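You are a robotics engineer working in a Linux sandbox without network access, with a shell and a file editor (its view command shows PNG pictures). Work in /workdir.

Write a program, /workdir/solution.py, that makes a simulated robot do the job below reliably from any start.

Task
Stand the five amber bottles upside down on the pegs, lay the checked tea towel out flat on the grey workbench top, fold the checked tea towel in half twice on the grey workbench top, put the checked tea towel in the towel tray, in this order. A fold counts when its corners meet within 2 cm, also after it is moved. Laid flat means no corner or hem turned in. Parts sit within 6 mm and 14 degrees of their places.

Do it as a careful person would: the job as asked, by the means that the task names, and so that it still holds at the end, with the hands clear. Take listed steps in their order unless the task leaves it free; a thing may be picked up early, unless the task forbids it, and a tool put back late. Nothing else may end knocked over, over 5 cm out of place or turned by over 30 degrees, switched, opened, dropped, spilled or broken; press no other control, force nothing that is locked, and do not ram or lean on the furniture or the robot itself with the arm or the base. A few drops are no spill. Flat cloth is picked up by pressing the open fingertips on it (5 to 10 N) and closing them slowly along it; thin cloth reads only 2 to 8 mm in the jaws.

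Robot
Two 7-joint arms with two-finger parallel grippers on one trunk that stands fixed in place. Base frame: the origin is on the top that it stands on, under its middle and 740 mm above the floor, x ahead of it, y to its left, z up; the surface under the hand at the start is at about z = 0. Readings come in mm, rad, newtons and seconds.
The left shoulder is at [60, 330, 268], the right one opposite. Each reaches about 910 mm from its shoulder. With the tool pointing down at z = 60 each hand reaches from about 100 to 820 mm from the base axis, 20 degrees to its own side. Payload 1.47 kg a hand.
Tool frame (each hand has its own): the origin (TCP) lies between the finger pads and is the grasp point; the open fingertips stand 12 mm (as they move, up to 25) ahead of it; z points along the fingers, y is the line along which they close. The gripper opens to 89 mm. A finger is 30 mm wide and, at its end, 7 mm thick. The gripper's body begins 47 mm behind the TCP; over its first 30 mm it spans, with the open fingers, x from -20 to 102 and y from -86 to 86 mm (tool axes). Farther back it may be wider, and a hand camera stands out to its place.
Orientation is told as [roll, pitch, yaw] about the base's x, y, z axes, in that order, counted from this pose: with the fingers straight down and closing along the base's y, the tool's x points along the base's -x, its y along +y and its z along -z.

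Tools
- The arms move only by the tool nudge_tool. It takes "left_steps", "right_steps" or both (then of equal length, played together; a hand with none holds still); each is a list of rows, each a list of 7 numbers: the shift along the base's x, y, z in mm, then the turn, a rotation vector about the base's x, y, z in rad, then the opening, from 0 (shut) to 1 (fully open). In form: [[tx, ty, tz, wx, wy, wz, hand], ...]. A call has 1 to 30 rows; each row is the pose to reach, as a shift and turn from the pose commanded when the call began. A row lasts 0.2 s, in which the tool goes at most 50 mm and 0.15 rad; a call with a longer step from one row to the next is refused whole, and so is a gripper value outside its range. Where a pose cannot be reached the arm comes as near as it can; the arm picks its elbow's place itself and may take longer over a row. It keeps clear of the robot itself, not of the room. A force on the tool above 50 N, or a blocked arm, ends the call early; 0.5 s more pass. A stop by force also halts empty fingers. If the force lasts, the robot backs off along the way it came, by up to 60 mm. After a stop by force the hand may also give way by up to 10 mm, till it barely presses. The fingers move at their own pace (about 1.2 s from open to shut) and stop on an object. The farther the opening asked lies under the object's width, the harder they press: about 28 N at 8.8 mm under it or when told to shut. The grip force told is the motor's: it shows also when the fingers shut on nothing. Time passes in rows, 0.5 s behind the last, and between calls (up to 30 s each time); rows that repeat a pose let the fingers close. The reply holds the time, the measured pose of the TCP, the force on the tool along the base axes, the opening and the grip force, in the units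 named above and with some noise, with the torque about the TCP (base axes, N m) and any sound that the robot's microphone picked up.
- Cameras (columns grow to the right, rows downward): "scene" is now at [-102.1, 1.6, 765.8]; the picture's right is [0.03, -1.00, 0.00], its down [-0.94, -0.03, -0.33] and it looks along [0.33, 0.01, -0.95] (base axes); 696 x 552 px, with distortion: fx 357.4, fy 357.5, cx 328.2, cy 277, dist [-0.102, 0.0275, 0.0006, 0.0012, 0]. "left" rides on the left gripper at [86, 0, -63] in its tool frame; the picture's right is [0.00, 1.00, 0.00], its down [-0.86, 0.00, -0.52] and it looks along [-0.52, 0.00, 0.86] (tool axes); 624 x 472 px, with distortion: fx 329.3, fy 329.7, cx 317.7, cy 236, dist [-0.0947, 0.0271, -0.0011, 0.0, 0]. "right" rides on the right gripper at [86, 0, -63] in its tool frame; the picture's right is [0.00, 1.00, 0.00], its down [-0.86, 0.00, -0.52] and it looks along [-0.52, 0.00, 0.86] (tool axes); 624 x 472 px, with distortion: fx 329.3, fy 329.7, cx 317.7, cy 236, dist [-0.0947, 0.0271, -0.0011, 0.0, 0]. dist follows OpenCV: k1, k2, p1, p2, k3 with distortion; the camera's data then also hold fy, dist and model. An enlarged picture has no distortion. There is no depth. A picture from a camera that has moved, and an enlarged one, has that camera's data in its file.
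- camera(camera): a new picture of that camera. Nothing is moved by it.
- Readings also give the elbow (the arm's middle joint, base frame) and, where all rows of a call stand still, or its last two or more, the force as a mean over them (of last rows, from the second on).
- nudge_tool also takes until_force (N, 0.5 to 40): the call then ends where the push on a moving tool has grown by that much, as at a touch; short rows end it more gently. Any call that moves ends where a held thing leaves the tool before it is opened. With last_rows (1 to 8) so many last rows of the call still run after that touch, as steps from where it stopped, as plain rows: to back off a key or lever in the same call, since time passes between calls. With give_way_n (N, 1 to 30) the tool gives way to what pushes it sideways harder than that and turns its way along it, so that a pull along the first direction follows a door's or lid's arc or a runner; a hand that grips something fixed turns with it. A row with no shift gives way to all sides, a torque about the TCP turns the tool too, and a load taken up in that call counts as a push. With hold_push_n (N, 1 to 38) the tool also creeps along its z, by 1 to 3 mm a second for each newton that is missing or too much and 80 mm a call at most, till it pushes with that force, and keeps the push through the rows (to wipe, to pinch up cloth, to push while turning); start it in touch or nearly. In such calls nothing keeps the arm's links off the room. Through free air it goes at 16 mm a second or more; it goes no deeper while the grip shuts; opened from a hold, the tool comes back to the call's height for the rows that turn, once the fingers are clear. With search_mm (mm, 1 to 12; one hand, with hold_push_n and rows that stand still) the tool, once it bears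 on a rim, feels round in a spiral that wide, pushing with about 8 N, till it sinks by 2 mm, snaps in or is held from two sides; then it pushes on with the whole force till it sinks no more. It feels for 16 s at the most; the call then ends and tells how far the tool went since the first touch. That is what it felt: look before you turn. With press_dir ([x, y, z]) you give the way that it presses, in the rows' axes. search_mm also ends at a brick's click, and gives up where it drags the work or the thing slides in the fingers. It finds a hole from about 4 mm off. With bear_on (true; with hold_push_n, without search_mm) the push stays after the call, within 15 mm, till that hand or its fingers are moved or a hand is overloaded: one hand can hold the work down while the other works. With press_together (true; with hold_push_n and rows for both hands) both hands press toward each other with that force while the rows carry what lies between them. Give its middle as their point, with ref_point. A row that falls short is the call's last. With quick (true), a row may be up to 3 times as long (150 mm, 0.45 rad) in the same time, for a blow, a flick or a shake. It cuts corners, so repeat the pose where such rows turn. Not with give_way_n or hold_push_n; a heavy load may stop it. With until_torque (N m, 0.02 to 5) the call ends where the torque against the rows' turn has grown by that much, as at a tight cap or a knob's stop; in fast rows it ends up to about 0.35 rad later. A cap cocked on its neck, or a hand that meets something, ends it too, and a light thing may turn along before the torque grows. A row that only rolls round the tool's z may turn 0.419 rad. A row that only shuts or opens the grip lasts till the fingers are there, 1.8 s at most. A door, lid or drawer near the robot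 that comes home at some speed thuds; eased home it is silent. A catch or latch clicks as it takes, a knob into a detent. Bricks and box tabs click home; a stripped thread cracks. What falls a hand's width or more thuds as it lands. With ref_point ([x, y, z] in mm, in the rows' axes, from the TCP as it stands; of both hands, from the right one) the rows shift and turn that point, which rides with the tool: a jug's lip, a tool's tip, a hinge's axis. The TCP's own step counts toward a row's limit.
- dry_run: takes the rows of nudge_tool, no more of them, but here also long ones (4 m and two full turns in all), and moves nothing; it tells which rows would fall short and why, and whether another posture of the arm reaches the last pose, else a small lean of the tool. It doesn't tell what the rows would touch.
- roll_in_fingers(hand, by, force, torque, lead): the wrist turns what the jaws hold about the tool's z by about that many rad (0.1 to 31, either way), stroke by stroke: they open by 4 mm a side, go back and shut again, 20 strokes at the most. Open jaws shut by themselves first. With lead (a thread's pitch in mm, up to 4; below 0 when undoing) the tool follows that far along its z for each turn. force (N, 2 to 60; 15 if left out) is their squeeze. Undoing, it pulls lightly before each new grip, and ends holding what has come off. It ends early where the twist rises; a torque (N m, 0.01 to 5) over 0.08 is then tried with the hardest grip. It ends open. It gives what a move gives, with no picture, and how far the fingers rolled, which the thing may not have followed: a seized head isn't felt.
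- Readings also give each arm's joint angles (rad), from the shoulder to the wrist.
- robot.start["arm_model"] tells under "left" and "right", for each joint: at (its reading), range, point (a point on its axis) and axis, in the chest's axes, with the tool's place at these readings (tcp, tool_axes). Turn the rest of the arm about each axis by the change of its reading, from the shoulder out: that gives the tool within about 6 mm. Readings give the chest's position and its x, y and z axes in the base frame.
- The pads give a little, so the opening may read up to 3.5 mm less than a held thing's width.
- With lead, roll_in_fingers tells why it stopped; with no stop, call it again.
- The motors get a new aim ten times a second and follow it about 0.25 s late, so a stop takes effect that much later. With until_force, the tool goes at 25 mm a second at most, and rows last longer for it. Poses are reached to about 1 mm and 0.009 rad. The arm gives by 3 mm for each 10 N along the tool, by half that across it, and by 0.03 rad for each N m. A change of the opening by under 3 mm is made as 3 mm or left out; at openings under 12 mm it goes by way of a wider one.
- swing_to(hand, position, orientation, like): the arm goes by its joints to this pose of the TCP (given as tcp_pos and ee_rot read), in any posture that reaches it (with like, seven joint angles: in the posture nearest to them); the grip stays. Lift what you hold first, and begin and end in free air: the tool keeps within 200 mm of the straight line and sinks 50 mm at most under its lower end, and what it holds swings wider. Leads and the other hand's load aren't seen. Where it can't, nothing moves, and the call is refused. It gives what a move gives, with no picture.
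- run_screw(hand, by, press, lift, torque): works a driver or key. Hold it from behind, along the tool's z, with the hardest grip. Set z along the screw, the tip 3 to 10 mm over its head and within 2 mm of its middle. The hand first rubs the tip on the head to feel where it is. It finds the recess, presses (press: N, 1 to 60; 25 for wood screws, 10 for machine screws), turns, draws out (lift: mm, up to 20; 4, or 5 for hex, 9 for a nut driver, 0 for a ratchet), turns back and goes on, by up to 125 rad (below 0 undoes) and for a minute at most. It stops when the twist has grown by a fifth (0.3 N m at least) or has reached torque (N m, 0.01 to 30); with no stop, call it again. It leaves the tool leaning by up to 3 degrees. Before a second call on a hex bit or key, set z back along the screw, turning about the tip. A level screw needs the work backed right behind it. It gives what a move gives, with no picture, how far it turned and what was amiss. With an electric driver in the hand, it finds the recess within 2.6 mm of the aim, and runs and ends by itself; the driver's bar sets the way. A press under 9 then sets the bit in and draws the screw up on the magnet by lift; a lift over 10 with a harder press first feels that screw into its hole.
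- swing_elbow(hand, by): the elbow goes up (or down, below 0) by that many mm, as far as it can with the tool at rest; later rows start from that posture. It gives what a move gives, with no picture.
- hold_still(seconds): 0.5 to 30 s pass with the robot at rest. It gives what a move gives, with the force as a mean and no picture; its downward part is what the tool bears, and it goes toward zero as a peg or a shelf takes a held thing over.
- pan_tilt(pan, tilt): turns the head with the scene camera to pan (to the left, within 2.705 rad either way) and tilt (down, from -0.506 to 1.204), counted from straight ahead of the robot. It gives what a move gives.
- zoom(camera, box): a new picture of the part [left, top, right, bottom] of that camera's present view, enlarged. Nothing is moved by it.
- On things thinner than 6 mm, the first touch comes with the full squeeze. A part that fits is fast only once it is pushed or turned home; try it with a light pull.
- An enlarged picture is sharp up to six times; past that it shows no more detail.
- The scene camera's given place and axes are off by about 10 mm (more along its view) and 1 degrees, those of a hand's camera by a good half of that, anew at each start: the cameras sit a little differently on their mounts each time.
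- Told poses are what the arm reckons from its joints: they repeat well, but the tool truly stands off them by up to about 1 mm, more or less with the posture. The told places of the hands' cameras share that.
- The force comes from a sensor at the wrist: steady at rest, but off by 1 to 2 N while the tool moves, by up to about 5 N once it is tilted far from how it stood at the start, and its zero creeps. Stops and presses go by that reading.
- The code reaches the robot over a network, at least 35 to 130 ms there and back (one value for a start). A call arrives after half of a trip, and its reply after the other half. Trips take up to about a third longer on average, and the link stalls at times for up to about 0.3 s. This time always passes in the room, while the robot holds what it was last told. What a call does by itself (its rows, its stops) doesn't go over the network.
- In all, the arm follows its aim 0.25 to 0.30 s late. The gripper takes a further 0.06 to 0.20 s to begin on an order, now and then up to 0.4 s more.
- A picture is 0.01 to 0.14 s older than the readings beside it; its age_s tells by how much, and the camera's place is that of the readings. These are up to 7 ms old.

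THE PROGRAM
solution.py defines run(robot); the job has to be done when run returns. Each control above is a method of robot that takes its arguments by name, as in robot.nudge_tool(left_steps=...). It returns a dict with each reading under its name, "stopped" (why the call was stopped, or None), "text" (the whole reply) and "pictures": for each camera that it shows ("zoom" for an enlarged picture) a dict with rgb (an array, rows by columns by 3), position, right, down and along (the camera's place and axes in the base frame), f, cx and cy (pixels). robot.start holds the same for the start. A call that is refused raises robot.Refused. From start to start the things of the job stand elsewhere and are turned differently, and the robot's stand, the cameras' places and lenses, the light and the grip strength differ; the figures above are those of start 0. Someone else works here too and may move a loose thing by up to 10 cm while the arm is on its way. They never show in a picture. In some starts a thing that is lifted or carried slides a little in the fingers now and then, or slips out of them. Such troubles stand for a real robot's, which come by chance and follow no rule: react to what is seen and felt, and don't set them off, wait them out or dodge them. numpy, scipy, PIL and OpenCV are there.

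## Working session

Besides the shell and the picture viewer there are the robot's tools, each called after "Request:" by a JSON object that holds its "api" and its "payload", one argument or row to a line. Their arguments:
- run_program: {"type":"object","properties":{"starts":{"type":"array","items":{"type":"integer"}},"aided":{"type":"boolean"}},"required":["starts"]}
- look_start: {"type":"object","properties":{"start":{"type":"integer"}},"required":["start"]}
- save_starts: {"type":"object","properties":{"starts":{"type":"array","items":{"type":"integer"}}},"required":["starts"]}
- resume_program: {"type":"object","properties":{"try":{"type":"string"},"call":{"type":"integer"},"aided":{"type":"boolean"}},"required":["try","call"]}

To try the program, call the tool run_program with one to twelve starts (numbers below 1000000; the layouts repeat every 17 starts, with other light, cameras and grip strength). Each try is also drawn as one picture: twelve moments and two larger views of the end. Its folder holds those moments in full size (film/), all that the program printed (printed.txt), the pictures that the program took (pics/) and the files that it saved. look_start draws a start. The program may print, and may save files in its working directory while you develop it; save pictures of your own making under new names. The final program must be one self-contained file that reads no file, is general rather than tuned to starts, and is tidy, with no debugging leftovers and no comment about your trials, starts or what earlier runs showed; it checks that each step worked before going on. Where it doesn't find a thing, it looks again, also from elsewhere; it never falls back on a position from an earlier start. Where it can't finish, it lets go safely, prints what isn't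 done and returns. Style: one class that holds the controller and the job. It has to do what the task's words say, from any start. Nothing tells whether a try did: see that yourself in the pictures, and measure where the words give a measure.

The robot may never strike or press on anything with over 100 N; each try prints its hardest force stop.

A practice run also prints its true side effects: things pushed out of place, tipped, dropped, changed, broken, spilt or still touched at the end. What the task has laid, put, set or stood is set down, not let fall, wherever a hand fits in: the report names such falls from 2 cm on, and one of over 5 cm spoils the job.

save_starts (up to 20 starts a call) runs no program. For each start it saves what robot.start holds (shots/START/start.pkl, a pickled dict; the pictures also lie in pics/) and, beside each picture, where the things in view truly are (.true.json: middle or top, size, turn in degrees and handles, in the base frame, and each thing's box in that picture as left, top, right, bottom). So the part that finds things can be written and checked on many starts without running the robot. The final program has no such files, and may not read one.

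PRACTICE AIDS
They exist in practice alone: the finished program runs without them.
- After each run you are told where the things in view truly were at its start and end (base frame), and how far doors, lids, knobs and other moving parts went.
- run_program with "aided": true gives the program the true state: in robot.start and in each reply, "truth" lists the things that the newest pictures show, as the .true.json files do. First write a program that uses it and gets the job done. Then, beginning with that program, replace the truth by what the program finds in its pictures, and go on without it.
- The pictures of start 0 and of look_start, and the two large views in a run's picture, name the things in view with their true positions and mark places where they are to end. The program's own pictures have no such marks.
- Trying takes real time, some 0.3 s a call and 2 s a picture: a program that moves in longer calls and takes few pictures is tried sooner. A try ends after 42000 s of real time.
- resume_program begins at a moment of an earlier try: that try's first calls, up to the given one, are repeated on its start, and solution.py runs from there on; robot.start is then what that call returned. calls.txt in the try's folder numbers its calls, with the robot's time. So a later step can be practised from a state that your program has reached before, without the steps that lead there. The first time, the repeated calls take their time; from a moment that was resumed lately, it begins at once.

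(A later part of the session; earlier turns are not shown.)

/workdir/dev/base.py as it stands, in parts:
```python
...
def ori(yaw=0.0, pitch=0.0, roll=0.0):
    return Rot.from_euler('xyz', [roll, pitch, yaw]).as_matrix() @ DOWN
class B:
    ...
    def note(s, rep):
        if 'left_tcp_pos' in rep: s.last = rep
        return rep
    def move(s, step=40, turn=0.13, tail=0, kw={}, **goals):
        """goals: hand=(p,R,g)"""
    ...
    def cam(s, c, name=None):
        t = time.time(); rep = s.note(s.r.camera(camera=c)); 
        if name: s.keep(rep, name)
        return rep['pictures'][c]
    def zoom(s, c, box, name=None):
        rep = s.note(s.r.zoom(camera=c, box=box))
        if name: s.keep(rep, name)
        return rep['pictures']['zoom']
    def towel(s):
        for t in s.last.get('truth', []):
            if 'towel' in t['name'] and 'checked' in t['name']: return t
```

```bash
cd /workdir/runs/002_start0; cut -c1-700 printed.txt | grep -v "^\[{'name" | head -60; cat calls.txt | cut -c1-200
cat > /workdir/dev/mont.py <<'EOF'
import sys
from PIL import Image, ImageDraw
out, cols, w = sys.argv[1], int(sys.argv[2]), int(sys.argv[3]); fs = sys.argv[4:]
ims = [Image.open(f).convert('RGB') for f in fs]
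ims = [i.resize((w, int(i.height * w / i.width)), Image.LANCZOS) for i in ims]
h = max(i.height for i in ims); rows = (len(ims) + cols - 1) // cols
M = Image.new('RGB', (w * cols, h * rows))
for k, (i, f) in enumerate(zip(ims, fs)):
    ImageDraw.Draw(i).text((3, 3), '/'.join(f.split('/')[-3:]).replace('pics/', '').replace('runs/', '').replace('.png', ''), fill='yellow', font_size=13, stroke_width=1, stroke_fill='black'); M.paste(i, ((k % cols) * w, (k // cols) * h))
M.save(out)
EOF
python3 /workdir/dev/mont.py /tmp/a.png 3 640 pics/*.png
```

```text
{'position': array([-102.1,    1.6,  765.8]), 'right': array([ 0.0281, -0.9996,  0.    ]), 'down': array([-0.9449, -0.0265, -0.3261]), 'along': array([ 0.326 ,  0.0092, -0.9453]), 'f': 1752.7, 'cx': 514.3, 'cy': 434.4, 'age_s': 0.042, 'rgb': (549, 696, 3)}
move 5 rows t=2.6 real 8.5 None {'left': ([299.3, 109.7, 200.3], [0.3, 0.1, 0.1], 88.8), 'right': ([399.9, -290.3, 219.8], [-0.8, 0.2, -0.4], 88.8)} []
time: 2.6
left_tcp_pos: [299.3, 109.7, 200.3]
left_ee_rot: [-0.002, 0.518, -0.002]
left_ft_force: [0.3, 0.1, 0.1]
left_ft_torque: [-0.01, 0.03, 0.02]
left_gripper_width: 88.8
left_grip_force: 0.0
left_joint angles: [0.869, -0.103, -0.309, 2.229, 0.241, 1.459, -2.655]
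left_elbow: [85.0, 325.0, 565.1]
right_tcp_pos: [399.9, -290.3, 219.8]
right_ee_rot: [0.003, 0.518, 0.002]
right_ft_force: [-0.8, 0.2, -0.4]
right_ft_torque: [-0.02, -0.08, 0.04]
right_gripper_width: 88.8
right_grip_force: 0.0
right_joint angles: [1.836, -0.74, -1.447, 1.998, -0.449, 1.754, -2.503]
right_elbow: [160.9, -502.1, 488.7]
left joints allow a turn about the tool's z of: [0.349, -5.76]
right joints allow a turn about the tool's z of: [6.109, -1.396]
chest position: [-0.1, 0.0, 268.1]
chest axes: [[1.0, 0.0, 0.0], [0.0, 1.0, 0.0], [0.0, 0.0, 1.0]]
head pan, tilt: [0.028, 1.239]
dict_keys(['stopped', 'text', 'time', 'left_tcp_pos', 'left_ee_rot', 'left_ft_force', 'left_ft_torque', 'left_gripper_width', 'left_grip_force', 'left_joint angles', 'left_elbow', 'right_tcp_pos', 'right_ee_rot', 'right_ft_force', 'right_ft_torque', 'right_gripper_width', 'right_grip_force', 'right_joint angles', 'right_elbow', "left joints allow a turn about the tool's z of", "right joints allow a turn about the tool's z of", 'chest position', 'chest axes', 'head pan, tilt', 'truth', 'pictures'])
time: 2.6
left_tcp_pos: [299.3, 109.7, 200.3]
left_ee_rot: [-0.002, 0.518, -0.002]
left_ft_force: [0.3, 0.1, 0.1]
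left_ft_torque: [-0.01, 0.03, 0.02]
left_gripper_width: 88.8
left_grip_force: 0.0
left_joint angles: [0.869, -0.103, -0.309, 2.229, 0.241, 1.459, -2.655]
left_elbow: [85.0, 325.0, 565.1]
right_tcp_pos: [399.9, -290.3, 219.8]
right_ee_rot: [0.003, 0.518, 0.002]
right_ft_force: [-0.8, 0.2, -0.4]
right_ft_torque: [-0.02, -0.08, 0.04]
right_gripper_width: 88.8
right_grip_force: 0.0
right_joint angles: [1.836, -0.74, -1.447, 1.998, -0.449, 1.754, -2.503]
right_elbow: [160.9, -502.1, 488.7]
left joints allow a turn about the tool's z of: [0.349, -5.76]
right joints allow a turn about the tool's z of: [6.109, -1.396]
chest position: [-0.1, 0.0, 268.1]
chest axes: [[1.0, 0.0, 0.0], [0.0, 1.0, 0.0], [0.0, 0.0, 1.0]]
head pan, tilt: [0.028, 1.239]
move 16 rows t=6.3 real 11.5 None {'left': ([325.1, 142.8, 240.8], [0.1, -0.6, -0.9], 88.8), 'right': ([356.1, -167.3, 202.5], [0.2, -0.1, -0.2], 44.5)} []
move 13 rows t=9.7 real 9.8 None {'right': ([350.2, -149.8, 200.3], [0.0, 0.2, 0.1], 44.5)} []
{'stopped': None, 'text': 'right hand would fall short: row 2 (row 2: the arm is stretched; short by 470.0 mm and 0.0 rad; no clear posture reaches the last pose from here)', 'right hand would fall short': 'row 2 (row 2: the arm is stretched; short by 470.0 mm and 0.0 rad; no clear posture reaches the last pose from here)', 'truth': [{'name': 'draining rack', 'centre': [277.0, -320.0, 52.0], 'size': [270.0, 70.0, 85.0], 'yaw': -101.0, 'tilt': 0, 'foot_top_z': [9.0, 94.0]}, {'name': 'amber bottle', 'centre': [452.0, -396.0, 27.0], 'size': [36.0, 36.0, 92.0], 'yaw': 91.0, 'tilt': 90, 'foot_top_z': [8.0, 46.0]}, {'name': 'amber bottle', 'centre': [451.0, -341.0, 27.0], 'size': [36.0, 36.0, 92.0
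time: 12.6
left_tcp_pos: [325.1, 142.9, 240.8]
left_ee_rot: [-0.218, -0.665, -1.182]
left_ft_force: [0.0, -0.5, -0.7]
left_mean force: [0.0, -0.48, -0.67]
left_ft_torque: [-0.01, 0.0, 0.01]
left_gripper_width: 88.8
left_grip_force: 0.0
left_joint angles: [1.761, -2.016, -1.044, 2.704, -1.138, 1.513, -3.061]
left_elbow: [157.0, 592.0, 166.1]
1 0.1 s zoom
2 0.3 s zoom
3 2.6 s nudge_tool
4 2.7 s camera
5 2.8 s camera
6 6.3 s nudge_tool
7 6.4 s camera
8 9.7 s nudge_tool
9 9.9 s camera
10 10.0 s dry_run
11 12.6 s hold_still
```

View /tmp/a.png

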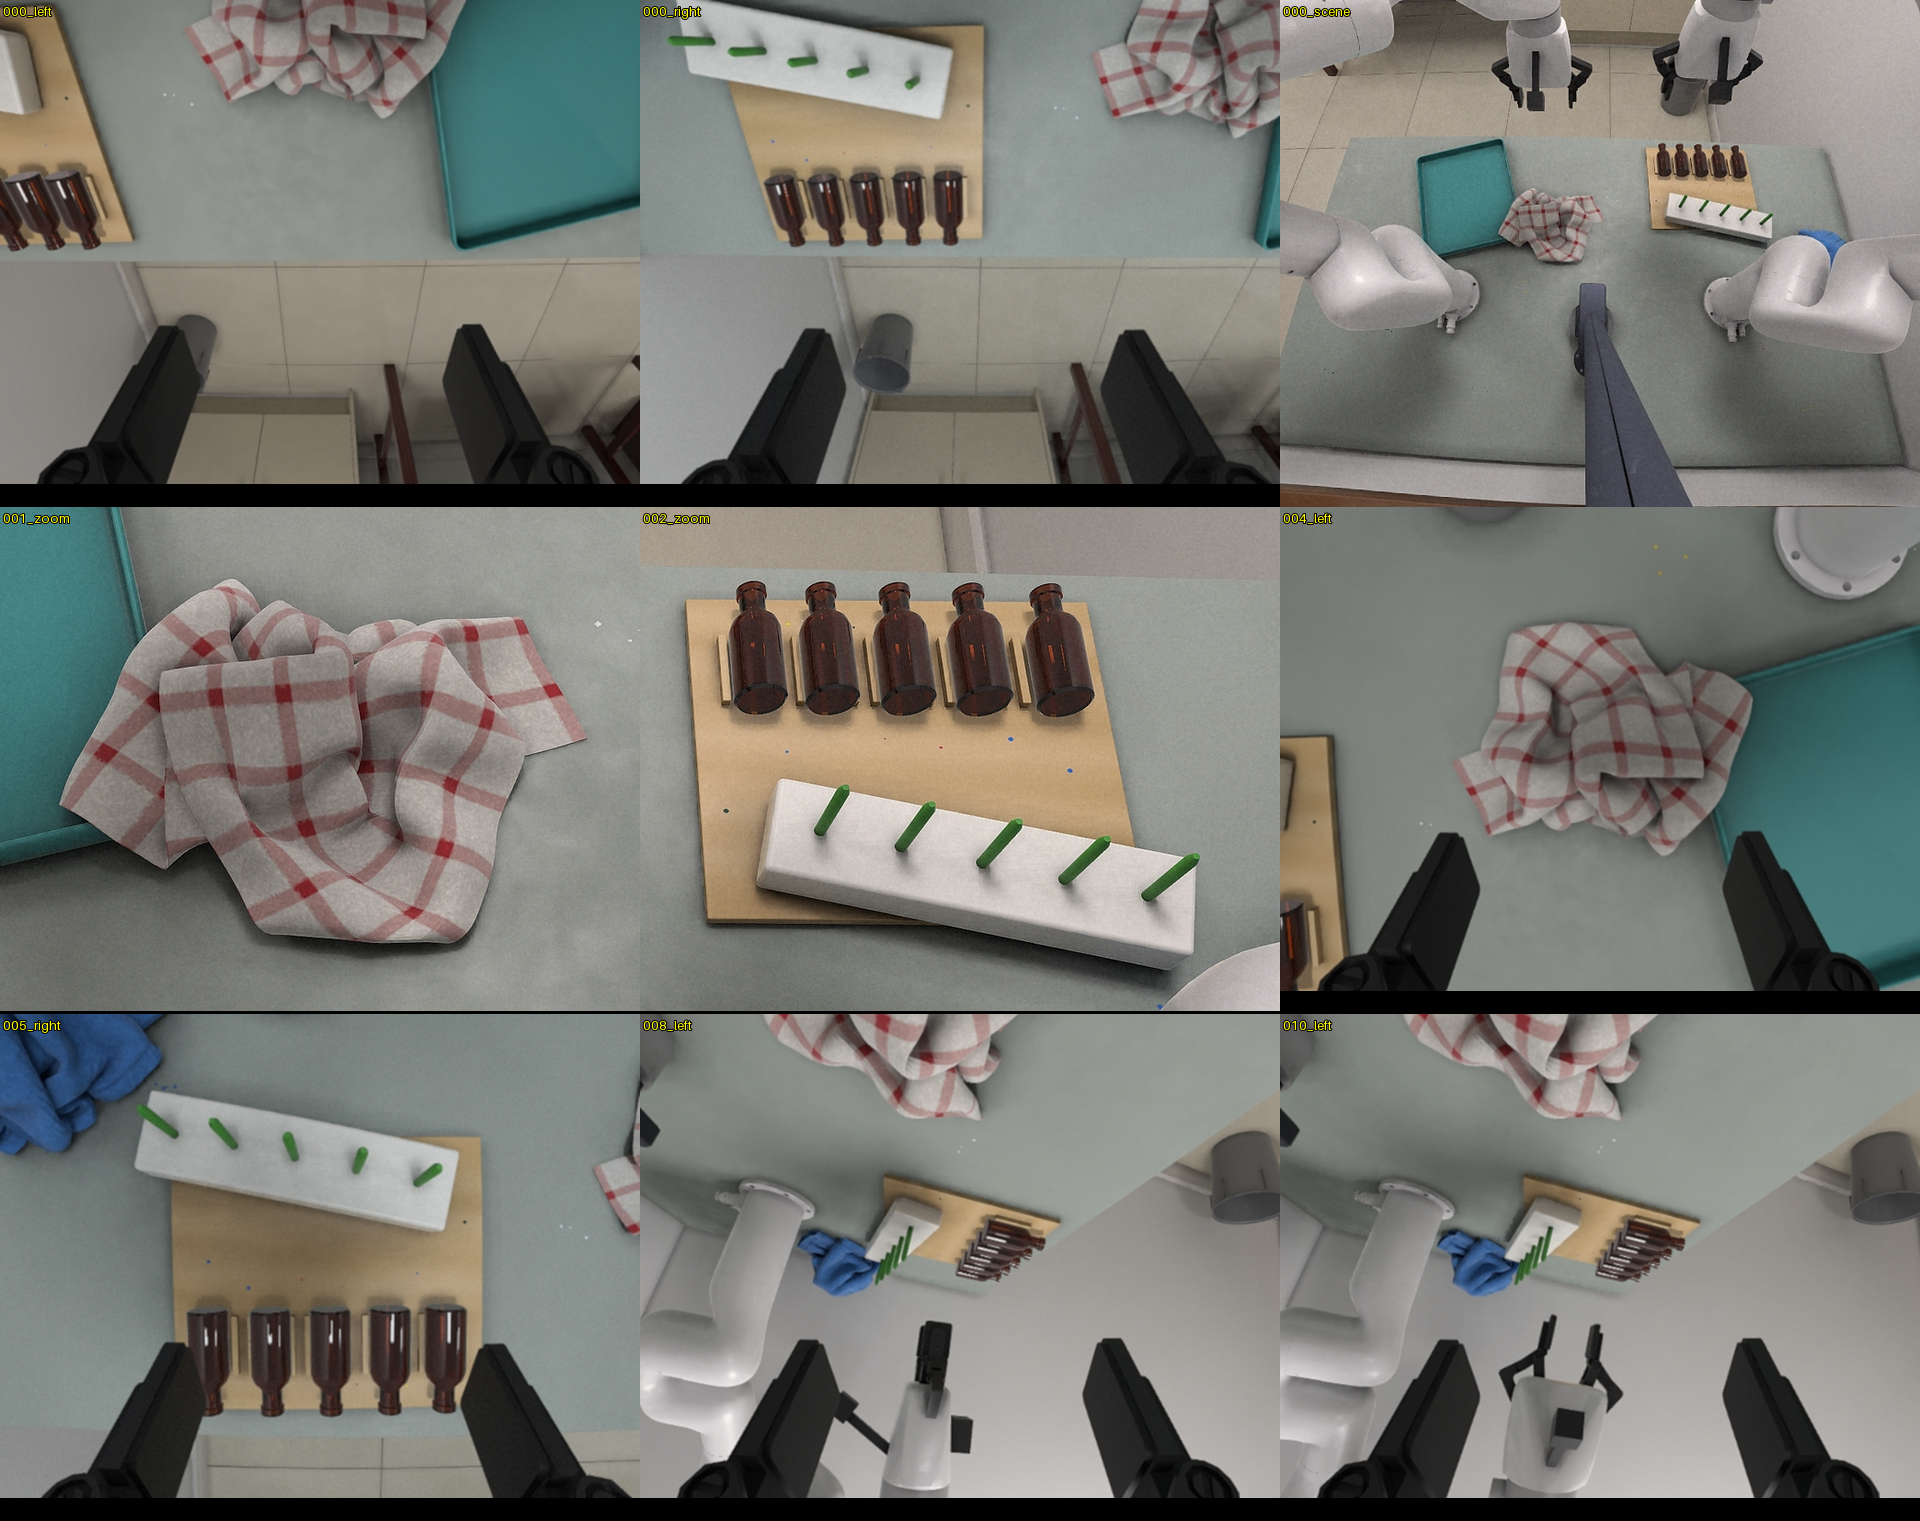

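View /workdir/runs/002_start0/film.png

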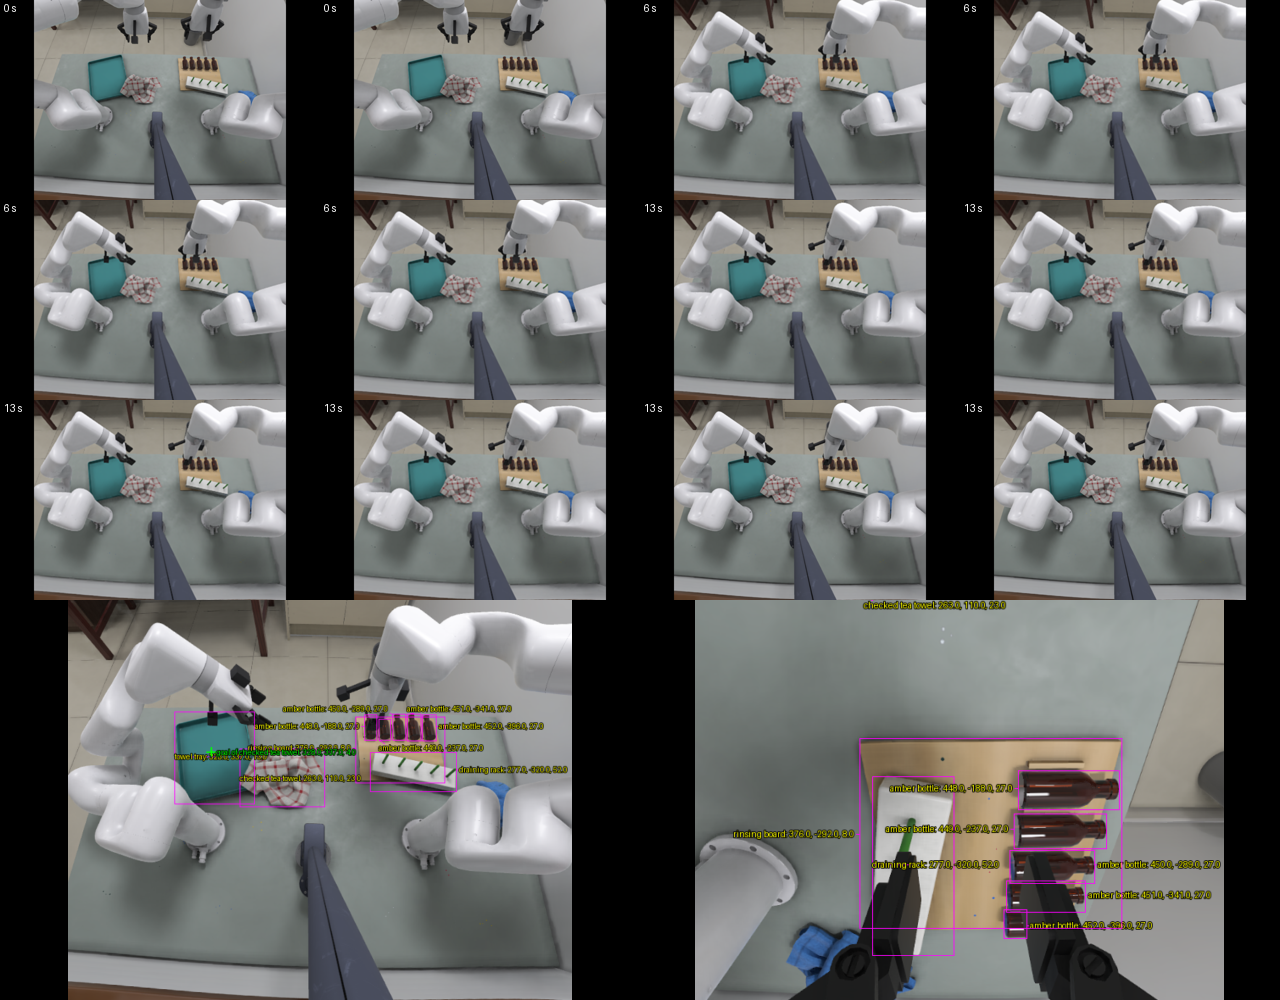

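```bash
cd /workdir && cat >> dev/base.py <<'EOF'
    def tw(s, tag=''):
        t = s.towel()
        print('TOWEL', tag, None if t is None else (t['own_corners'], t.get('lies_open'), t.get('top_z'), {k: v for k, v in t.items() if k not in ('own_corners', 'lies_open', 'top_z', 'corners', 'name', 'centre', 'box')}))
    def rows(s, kw={}, **rows):
        t = time.time()
        rep = s.note(s.r.nudge_tool(**{h + '_steps': [[float(v) for v in r] for r in y] for h, y in rows.items()}, **kw))
        for h, y in rows.items(): s.g[h] = y[-1][6]
        print('rows t=%.1f real %.1f' % (rep['time'], time.time() - t), rep['stopped'], {h: (rep[h + '_tcp_pos'], rep[h + '_ft_force'], rep[h + '_gripper_width'], rep[h + '_grip_force']) for h in rows})
        return rep
    def pinch(s, h, xy, yaw, w=40, f=7, z=45):
        g = w / 88.8
        s.move(**{h: ([*xy, 110], ori(yaw), g)})
        s.move(**{h: ([*xy, z], ori(yaw), g)})
        s.rows(kw=dict(until_force=3), **{h: [[0, 0, -4 * (i + 1), 0, 0, 0, g] for i in range(int((z - 12) / 4))]})
        s.rows(kw=dict(hold_push_n=f), **{h: [[0, 0, 0, 0, 0, 0, g]] * 3 + [[0, 0, 0, 0, 0, 0, g * (1 - (i + 1) / 8)] for i in range(8)] + [[0] * 7] * 2})
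    def shot(s, box=[200, 110, 440, 300]):
        s.zoom('scene', box); s.tw()
EOF
cat > dev/e2.py <<'EOF'
def run(robot):
    b = B(robot)
    b.move(left=([330, 330, 300], ori(0), 1))
    b.pinch('right', [281, -9], -0.47, 40)
    b.cam('right'); b.shot()
    b.move(right=([281, -9, 120], None, 0), step=20)
    b.cam('right'); b.shot()
    b.move(right=([330, 40, 470], ori(-0.47), 0), step=25)
    b.cam('scene'); b.tw()
    b.move(left=([330, 330, 260], ori(1.57, 0.9), 1))
    b.cam('left'); b.tw()
    b.cam('right')
    b.cam('scene'); b.tw()
EOF
cat dev/base.py dev/e2.py > solution.py; python3 -c "import mujoco; print(mujoco.__version__)"
```

```text
3.10.0
```

Request:
{"api": "run_program", "payload": {
  "starts": [2],
  "aided": true
}}

```text
start 2: the program ran to its end; ended at 23 s after 16 calls; force stops 0; side effects: none; picture: runs/003_start2/film.png
truly, at the start (base frame, mm): draining rack middle [308.0, -229.0, 52.0], turned -98.0 degrees; amber bottle middle [415.0, -406.0, 27.0], turned 82.0 degrees; amber bottle middle [423.0, -351.0, 27.0], turned 82.0 degrees; amber bottle middle [431.0, -300.0, 27.0], turned 82.0 degrees; amber bottle middle [438.0, -248.0, 27.0], turned 82.0 degrees; amber bottle middle [445.0, -200.0, 27.0], turned 82.0 degrees; checked tea towel middle [261.0, 110.0, 19.0], its own corners [[270.0, -32.0, 1.0], [325.0, 89.0, 2.0], [211.0, 198.0, 1.0], [190.0, 63.0, 1.0]], 27% lying open; grey workbench top top [123.0, 28.0, 0.0], turned 90.0 degrees; towel tray top [348.0, 373.0, 4.0], turned 94.0 degrees; rinsing board middle [357.0, -290.0, 8.0], turned 82.0 degrees; towel tray middle [348.0, 373.0, 13.0], turned 94.0 degrees
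truly, at the end (base frame, mm): draining rack middle [308.0, -229.0, 52.0], turned -98.0 degrees; amber bottle middle [415.0, -406.0, 27.0], turned 82.0 degrees; amber bottle middle [423.0, -351.0, 27.0], turned 82.0 degrees; amber bottle middle [431.0, -300.0, 27.0], turned 82.0 degrees; amber bottle middle [438.0, -248.0, 27.0], turned 82.0 degrees; amber bottle middle [445.0, -200.0, 27.0], turned 82.0 degrees; checked tea towel middle [261.0, 106.0, 18.0], its own corners [[275.0, -41.0, 1.0], [325.0, 85.0, 2.0], [211.0, 198.0, 1.0], [190.0, 63.0, 1.0]], 28% lying open; grey workbench top top [123.0, 28.0, 0.0], turned 90.0 degrees; towel tray top [348.0, 373.0, 4.0], turned 94.0 degrees; towel tray middle [348.0, 373.0, 13.0], turned 94.0 degrees
move 5 rows t=2.4 real 8.9 None {'left': ([330.2, 329.7, 300.4], [0.1, 0.0, 0.0], 88.8)} []
move 9 rows t=4.9 real 9.9 None {'right': ([280.3, -8.3, 109.2], [-0.1, -0.1, -0.3], 39.9)} []
move 2 rows t=5.9 real 6.7 None {'right': ([281.3, -9.7, 45.7], [-0.1, -0.3, -0.1], 39.9)} []
rows t=7.9 real 25.6 stopped in row 7 (right hand): the force on the tool changed by as much as was asked; the commanded pose now lies on the row's line, as far along as the tool got {'right': ([282.1, -9.0, 26.5], [0.0, -0.5, 1.7], 39.9, 0.1)}
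rows t=12.9 real 61.0 None {'right': ([282.8, -7.7, 26.2], [0.1, 0.7, 6.2], 0.0, 22.9)}
TOWEL  ([[282.0, -20.0, 1.0], [325.0, 85.0, 2.0], [211.0, 198.0, 1.0], [190.0, 63.0, 1.0]], 0.28, 79.0, {})
move 5 rows t=14.8 real 13.5 None {'right': ([280.2, -11.2, 117.6], [0.0, 0.1, 0.1], 0.0)} []
TOWEL  ([[275.0, -41.0, 1.0], [325.0, 85.0, 2.0], [211.0, 198.0, 1.0], [190.0, 63.0, 1.0]], 0.28, 79.0, {})
move 15 rows t=18.6 real 14.9 None {'right': ([329.3, 40.9, 468.4], [-0.1, -0.1, -0.1], 0.0)} []
TOWEL  ([[275.0, -41.0, 1.0], [325.0, 85.0, 2.0], [211.0, 198.0, 1.0], [190.0, 63.0, 1.0]], 0.28, 79.0, {})
move 14 rows t=22.9 real 13.6 None {'left': ([329.7, 329.9, 259.5], [-0.2, 0.0, 0.8], 88.8)} []
TOWEL  ([[275.0, -41.0, 1.0], [325.0, 85.0, 2.0], [211.0, 198.0, 1.0], [190.0, 63.0, 1.0]], 0.28, 79.0, {})
TOWEL  ([[275.0, -41.0, 1.0], [325.0, 85.0, 2.0], [211.0, 198.0, 1.0], [190.0, 63.0, 1.0]], 0.28, 79.0, {})
```

```bash
cd /workdir; d=$(ls -d runs/* | tail -1); cut -c1-260 $d/printed.txt; python3 dev/mont.py /tmp/a.png 4 480 $(ls $d/pics/*.png | grep -v 000_)
```

```text
move 5 rows t=2.4 real 8.9 None {'left': ([330.2, 329.7, 300.4], [0.1, 0.0, 0.0], 88.8)} []
move 9 rows t=4.9 real 9.9 None {'right': ([280.3, -8.3, 109.2], [-0.1, -0.1, -0.3], 39.9)} []
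move 2 rows t=5.9 real 6.7 None {'right': ([281.3, -9.7, 45.7], [-0.1, -0.3, -0.1], 39.9)} []
rows t=7.9 real 25.6 stopped in row 7 (right hand): the force on the tool changed by as much as was asked; the commanded pose now lies on the row's line, as far along as the tool got {'right': ([282.1, -9.0, 26.5], [0.0, -0.5, 1.7], 39.9, 0.1)}
rows t=12.9 real 61.0 None {'right': ([282.8, -7.7, 26.2], [0.1, 0.7, 6.2], 0.0, 22.9)}
TOWEL  ([[282.0, -20.0, 1.0], [325.0, 85.0, 2.0], [211.0, 198.0, 1.0], [190.0, 63.0, 1.0]], 0.28, 79.0, {})
move 5 rows t=14.8 real 13.5 None {'right': ([280.2, -11.2, 117.6], [0.0, 0.1, 0.1], 0.0)} []
TOWEL  ([[275.0, -41.0, 1.0], [325.0, 85.0, 2.0], [211.0, 198.0, 1.0], [190.0, 63.0, 1.0]], 0.28, 79.0, {})
move 15 rows t=18.6 real 14.9 None {'right': ([329.3, 40.9, 468.4], [-0.1, -0.1, -0.1], 0.0)} []
TOWEL  ([[275.0, -41.0, 1.0], [325.0, 85.0, 2.0], [211.0, 198.0, 1.0], [190.0, 63.0, 1.0]], 0.28, 79.0, {})
move 14 rows t=22.9 real 13.6 None {'left': ([329.7, 329.9, 259.5], [-0.2, 0.0, 0.8], 88.8)} []
TOWEL  ([[275.0, -41.0, 1.0], [325.0, 85.0, 2.0], [211.0, 198.0, 1.0], [190.0, 63.0, 1.0]], 0.28, 79.0, {})
TOWEL  ([[275.0, -41.0, 1.0], [325.0, 85.0, 2.0], [211.0, 198.0, 1.0], [190.0, 63.0, 1.0]], 0.28, 79.0, {})
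```

View /tmp/a.png

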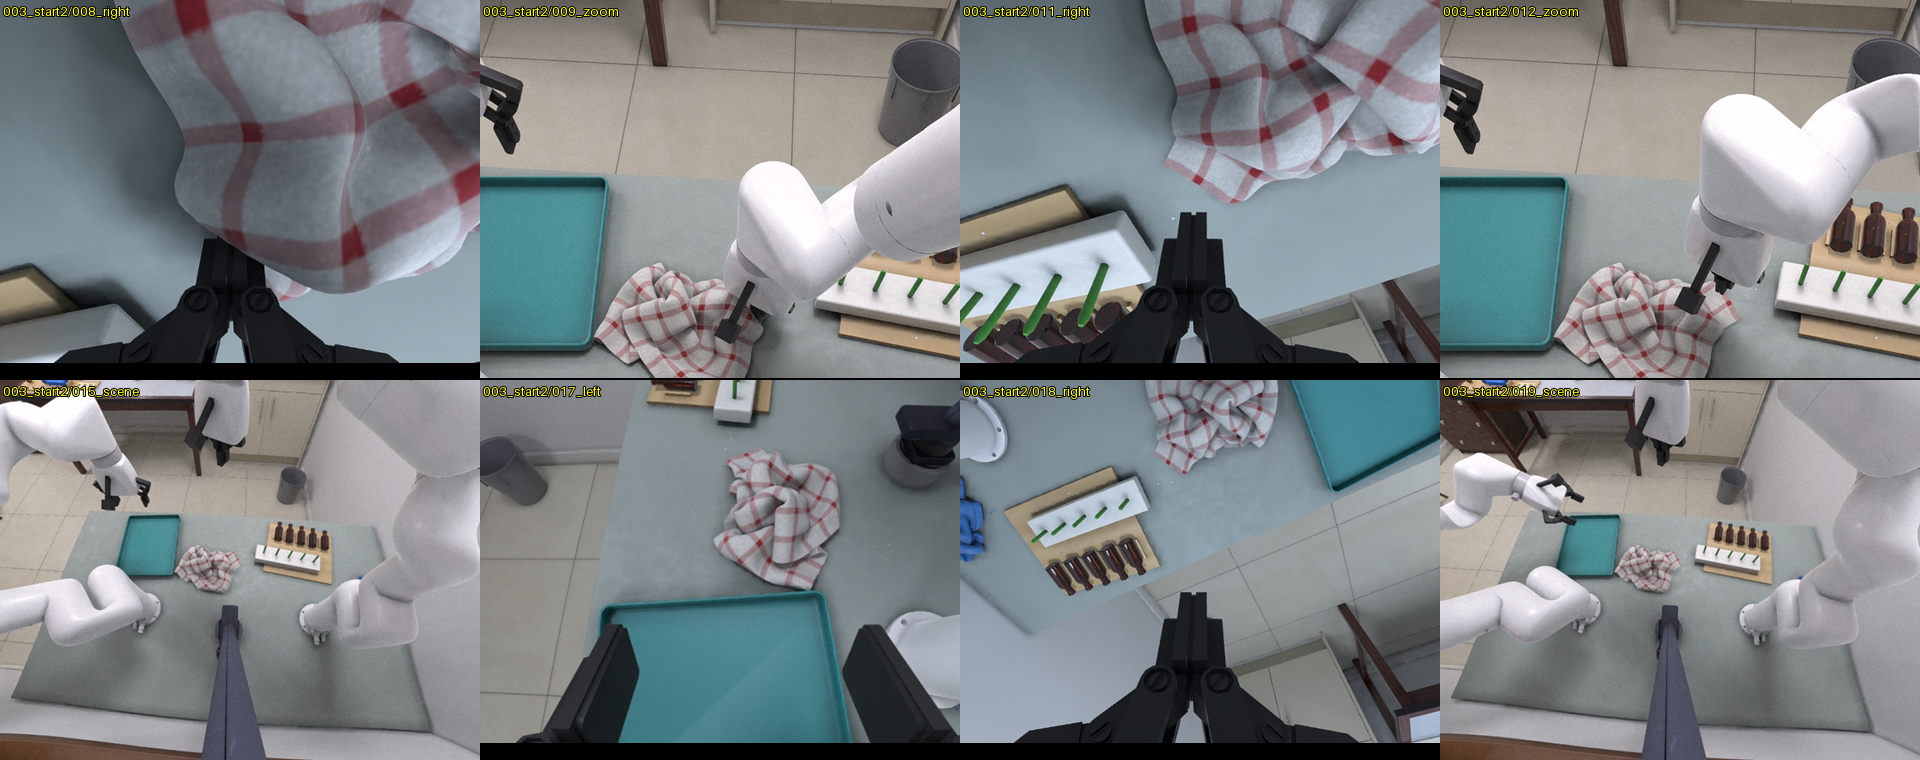

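```bash
cd /workdir && python3 -c "
import pickle
for s in range(17):
    d=pickle.load(open(f'shots/{s}/start.pkl','rb')); print(s,d['left_tcp_pos'],d['right_tcp_pos'],d['left_ee_rot'],d['head pan, tilt'],d['pictures']['scene']['f'],d['pictures']['scene']['position'],d['pictures']['left']['f'],d['pictures']['left']['rgb'].shape, d['left_joint angles'][6], d['right_joint angles'][6])
"
cat > dev/e3.py <<'EOF'
def run(robot):
    b = B(robot)
    T = {t['name']: t for t in robot.start['truth']}
    var = 0 if T['draining rack']['yaw'] == -98 else 1
    if var == 0:
        b.move(left=([330, 330, 300], ori(0), 1), right=([250, 110, 150], ori(0), 1), step=48)
        b.move(right=([250, 110, 40], ori(0), 1), step=48)
        b.rows(right=[[0] * 7])
        b.move(right=([330, 40, 480], ori(0), 0), left=([330, 400, 260], ori(1.57, 0.9), 1), step=48)
    else:
        b.move(left=([330, 330, 300], ori(0), 1), right=([190, 30, 120], ori(0), 1), step=48)
        b.pinch('right', [296, -5], -0.47, 70)
        b.move(right=([330, 40, 480], ori(0), 0), left=([330, 400, 260], ori(1.57, 0.9), 1), step=48)
    b.cam('scene'); b.tw()
    b.cam('left'); b.tw()
    b.cam('right'); b.tw()
EOF
cat dev/base.py dev/e3.py > solution.py
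```

```text
0 [378.3, 101.0, 300.0] [355.6, -163.3, 349.0] [0.0, 0.0, 0.0] [0.028, 1.239] 357.4 [-102.1    1.6  765.8] 329.3 (472, 624, 3) -2.461 -2.403
1 [462.7, -13.2, 343.1] [212.6, -700.0, 301.6] [0.0, 0.0, 0.0] [0.367, 1.14] 375.5 [-97.8  23.8 772. ] 329.3 (472, 624, 3) -2.412 1.862
2 [361.2, 150.3, 360.8] [410.2, -214.9, 324.4] [0.002, 0.003, -0.001] [0.052, 1.152] 289.9 [-94.6   3.5 771.2] 329.3 (472, 624, 3) -2.428 -2.424
3 [371.1, 125.2, 328.3] [361.1, -151.8, 356.3] [0.0, 0.0, 0.0] [0.061, 1.203] 323.1 [-99.    3.8 767.9] 329.3 (472, 624, 3) -2.416 -2.442
4 [431.3, 168.5, 277.0] [370.9, -125.4, 346.3] [-0.002, -0.002, 0.0] [0.054, 1.194] 320.9 [-98.2   3.3 768.4] 329.3 (472, 624, 3) -2.676 -2.421
5 [381.7, 87.0, 326.8] [428.0, -175.3, 297.1] [0.0, 0.0, 0.0] [0.072, 1.145] 276.4 [-94.    4.9 771.6] 329.3 (472, 624, 3) -2.456 -2.438
6 [376.9, 105.2, 301.1] [453.7, -225.8, 260.0] [0.003, 0.002, -0.005] [0.038, 1.232] 353.2 [-101.6    2.2  766.2] 329.3 (472, 624, 3) -2.489 -2.436
7 [365.4, 141.3, 317.1] [392.4, -245.8, 278.2] [0.002, 0.002, -0.002] [0.04, 1.178] 316.4 [-96.7   2.5 769.5] 329.3 (472, 624, 3) -2.414 -2.41
8 [389.9, -35.7, 326.5] [362.5, -391.8, 352.6] [0.0, 0.0, 0.0] [0.356, 1.129] 312.5 [-96.8  23.6 772.6] 329.3 (472, 624, 3) -2.302 2.627
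9 [379.1, 97.1, 359.0] [435.4, -268.4, 365.2] [0.002, 0.0, 0.0] [0.021, 1.201] 313.4 [-98.6   1.2 768.1] 329.3 (472, 624, 3) -2.463 -2.41
10 [369.7, 128.2, 326.3] [345.8, -183.9, 353.8] [0.0, 0.0, 0.0] [0.03, 1.246] 329.5 [-102.8    1.8  765.4] 329.3 (472, 624, 3) -2.416 -2.407
11 [462.1, -2.3, 273.3] [374.7, -487.0, 326.0] [0.002, 0.0, -0.002] [0.363, 1.08] 320.5 [-93.1  25.4 776.1] 329.3 (472, 624, 3) -2.426 2.456
12 [370.1, 129.6, 331.7] [409.3, -216.0, 295.5] [-0.002, -0.003, 0.0] [0.019, 1.225] 354.1 [-100.9    1.1  766.6] 329.3 (472, 624, 3) -2.416 -2.409
13 [376.4, 108.0, 313.4] [406.9, -220.8, 289.1] [0.002, 0.002, 0.0] [0.075, 1.114] 271.2 [-91.4   5.1 773.8] 329.3 (472, 624, 3) -2.487 -2.405
14 [390.4, -30.5, 318.5] [346.0, -404.4, 332.4] [0.0, 0.0, 0.0] [0.337, 1.121] 349.4 [-95.6  22.5 773.3] 329.3 (472, 624, 3) -2.311 2.545
15 [429.8, 171.2, 275.1] [412.2, -209.7, 264.7] [0.0, 0.0, 0.0] [0.061, 1.122] 271.2 [-92.    4.1 773.2] 329.3 (472, 624, 3) -2.677 -2.41
16 [376.7, 104.0, 323.7] [362.0, -150.8, 317.9] [0.0, 0.0, -0.002] [0.054, 1.251] 330.9 [-103.3    3.1  765.1] 329.3 (472, 624, 3) -2.512 -2.409
```

Request:
{"api": "run_program", "payload": {
  "starts": [2,13],
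  "aided": true
}}

```text
start 2: the program ran to its end; ended at 12 s after 7 calls; force stops 0; side effects: tea towel is still touched; picture: runs/004_start2/film.png
truly, at the start (base frame, mm): draining rack middle [308.0, -229.0, 52.0], turned -98.0 degrees; amber bottle middle [415.0, -406.0, 27.0], turned 82.0 degrees; amber bottle middle [423.0, -351.0, 27.0], turned 82.0 degrees; amber bottle middle [431.0, -300.0, 27.0], turned 82.0 degrees; amber bottle middle [438.0, -248.0, 27.0], turned 82.0 degrees; amber bottle middle [445.0, -200.0, 27.0], turned 82.0 degrees; checked tea towel middle [261.0, 110.0, 19.0], its own corners [[270.0, -32.0, 1.0], [325.0, 89.0, 2.0], [211.0, 198.0, 1.0], [190.0, 63.0, 1.0]], 27% lying open; grey workbench top top [123.0, 28.0, 0.0], turned 90.0 degrees; towel tray top [348.0, 373.0, 4.0], turned 94.0 degrees; rinsing board middle [357.0, -290.0, 8.0], turned 82.0 degrees; towel tray middle [348.0, 373.0, 13.0], turned 94.0 degrees
truly, at the end (base frame, mm): draining rack middle [308.0, -229.0, 52.0], turned -98.0 degrees; amber bottle middle [415.0, -406.0, 27.0], turned 82.0 degrees; amber bottle middle [423.0, -351.0, 27.0], turned 82.0 degrees; amber bottle middle [431.0, -300.0, 27.0], turned 82.0 degrees; amber bottle middle [438.0, -248.0, 27.0], turned 82.0 degrees; amber bottle middle [445.0, -200.0, 27.0], turned 82.0 degrees; checked tea towel middle [338.0, 38.0, 397.0], its own corners [[418.0, -9.0, 337.0], [396.0, 80.0, 227.0], [274.0, -6.0, 290.0], [263.0, 15.0, 319.0]], 11% lying open; grey workbench top top [123.0, 28.0, 0.0], turned 90.0 degrees; towel tray top [348.0, 373.0, 4.0], turned 94.0 degrees; towel tray middle [348.0, 373.0, 13.0], turned 94.0 degrees
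move 9 rows t=3.2 real 10.2 None {'left': ([330.0, 329.9, 300.0], [0.1, 0.0, 0.0], 88.8), 'right': ([250.5, 109.8, 150.9], [0.0, -0.1, -0.2], 88.8)} []
move 3 rows t=5.2 real 15.7 None {'right': ([249.3, 111.1, 38.9], [0.3, -0.1, 0.3], 88.8)} []
rows t=8.5 real 55.2 None {'right': ([249.5, 110.9, 39.4], [-0.1, -0.2, 1.3], 12.4, 24.7)}
move 14 rows t=11.9 real 57.3 None {'right': ([329.6, 39.8, 479.6], [-0.1, -0.1, -0.5], 12.4), 'left': ([329.9, 399.6, 260.0], [-0.2, -0.3, 0.6], 88.8)} []
TOWEL  ([[417.0, -7.0, 336.0], [405.0, 69.0, 226.0], [268.0, 0.0, 289.0], [260.0, 20.0, 318.0]], 0.11, 507.0, {})
TOWEL  ([[417.0, -7.0, 336.0], [405.0, 69.0, 226.0], [268.0, 0.0, 289.0], [260.0, 20.0, 318.0]], 0.11, 507.0, {})
TOWEL  ([[417.0, -7.0, 336.0], [405.0, 69.0, 226.0], [268.0, 0.0, 289.0], [260.0, 20.0, 318.0]], 0.11, 507.0, {})

start 13: the program ran to its end; ended at 16 s after 9 calls; force stops 0; side effects: tea towel is still touched; picture: runs/004_start13/film.png
truly, at the start (base frame, mm): draining rack middle [227.0, -244.0, 52.0], turned -95.0 degrees; amber bottle middle [378.0, -404.0, 27.0], turned 82.0 degrees; amber bottle middle [386.0, -350.0, 27.0], turned 82.0 degrees; amber bottle middle [393.0, -298.0, 27.0], turned 82.0 degrees; amber bottle middle [401.0, -247.0, 27.0], turned 82.0 degrees; amber bottle middle [407.0, -198.0, 27.0], turned 82.0 degrees; checked tea towel middle [261.0, 110.0, 19.0], its own corners [[270.0, -32.0, 1.0], [325.0, 89.0, 2.0], [210.0, 199.0, 1.0], [190.0, 66.0, 1.0]], 27% lying open; grey workbench top top [123.0, 28.0, 0.0], turned 90.0 degrees; towel tray top [345.0, 426.0, 4.0], turned 91.0 degrees; rinsing board middle [320.0, -289.0, 8.0], turned 82.0 degrees; towel tray middle [345.0, 426.0, 13.0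], turned 91.0 degrees
truly, at the end (base frame, mm): draining rack middle [227.0, -244.0, 52.0], turned -95.0 degrees; amber bottle middle [378.0, -404.0, 27.0], turned 82.0 degrees; amber bottle middle [386.0, -350.0, 27.0], turned 82.0 degrees; amber bottle middle [393.0, -298.0, 27.0], turned 82.0 degrees; amber bottle middle [401.0, -247.0, 27.0], turned 82.0 degrees; amber bottle middle [407.0, -198.0, 27.0], turned 82.0 degrees; checked tea towel middle [325.0, 44.0, 203.0], its own corners [[327.0, 38.0, 450.0], [299.0, 39.0, 69.0], [310.0, 101.0, 1.0], [317.0, 17.0, 187.0]], 9% lying open; grey workbench top top [123.0, 28.0, 0.0], turned 90.0 degrees; towel tray top [345.0, 426.0, 4.0], turned 91.0 degrees; towel tray middle [345.0, 426.0, 13.0], turned 91.0 degrees
move 8 rows t=2.4 real 6.9 None {'left': ([330.5, 330.3, 299.7], [0.0, -0.2, -0.1], 88.7), 'right': ([189.7, 29.5, 120.0], [0.1, 0.0, -0.1], 88.7)} []
move 4 rows t=3.7 real 4.2 None {'right': ([296.8, -4.7, 110.3], [0.3, 0.0, 0.1], 69.9)} []
move 2 rows t=4.7 real 5.9 None {'right': ([296.0, -5.1, 45.2], [0.3, 0.3, 0.0], 69.9)} []
rows t=6.8 real 25.1 stopped in row 8 (right hand): the force on the tool changed by as much as was asked; the commanded pose now lies on the row's line, as far along as the tool got {'right': ([295.9, -4.5, 21.3], [-0.3, -0.3, 2.0], 69.9, 0.9)}
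rows t=12.1 real 75.5 None {'right': ([296.8, -2.7, 27.5], [0.8, 1.3, 5.7], 6.8, 23.8)}
move 14 rows t=15.4 real 44.3 None {'right': ([329.1, 37.7, 476.6], [0.2, 0.1, -0.5], 2.5), 'left': ([330.0, 400.0, 259.9], [-0.4, -1.0, 0.7], 88.7)} []
TOWEL  ([[327.0, 37.0, 450.0], [340.0, 62.0, 63.0], [286.0, 128.0, 1.0], [335.0, 28.0, 186.0]], 0.1, 472.0, {})
TOWEL  ([[327.0, 37.0, 450.0], [340.0, 62.0, 63.0], [286.0, 128.0, 1.0], [335.0, 28.0, 186.0]], 0.1, 472.0, {})
TOWEL  ([[327.0, 37.0, 450.0], [340.0, 62.0, 63.0], [286.0, 128.0, 1.0], [335.0, 28.0, 186.0]], 0.1, 472.0, {})
```

```bash
cd /workdir; ls -l --time-style=full-iso runs/*/calls.txt; python3 dev/mont.py /tmp/a.png 3 560 $(for d in $(ls -d runs/* | tail -2); do ls $d/pics/*.png | grep -v 000_; done)
```

```text
-rw-r--r-- 1 agent agent 182 1970-01-01 00:00:00.000000000 +0000 runs/002_start0/calls.txt
-rw-r--r-- 1 agent agent 287 1970-01-01 00:00:00.000000000 +0000 runs/003_start2/calls.txt
-rw-r--r-- 1 agent agent 164 1970-01-01 00:00:00.000000000 +0000 runs/004_start13/calls.txt
-rw-r--r-- 1 agent agent 125 1970-01-01 00:00:00.000000000 +0000 runs/004_start2/calls.txt
```

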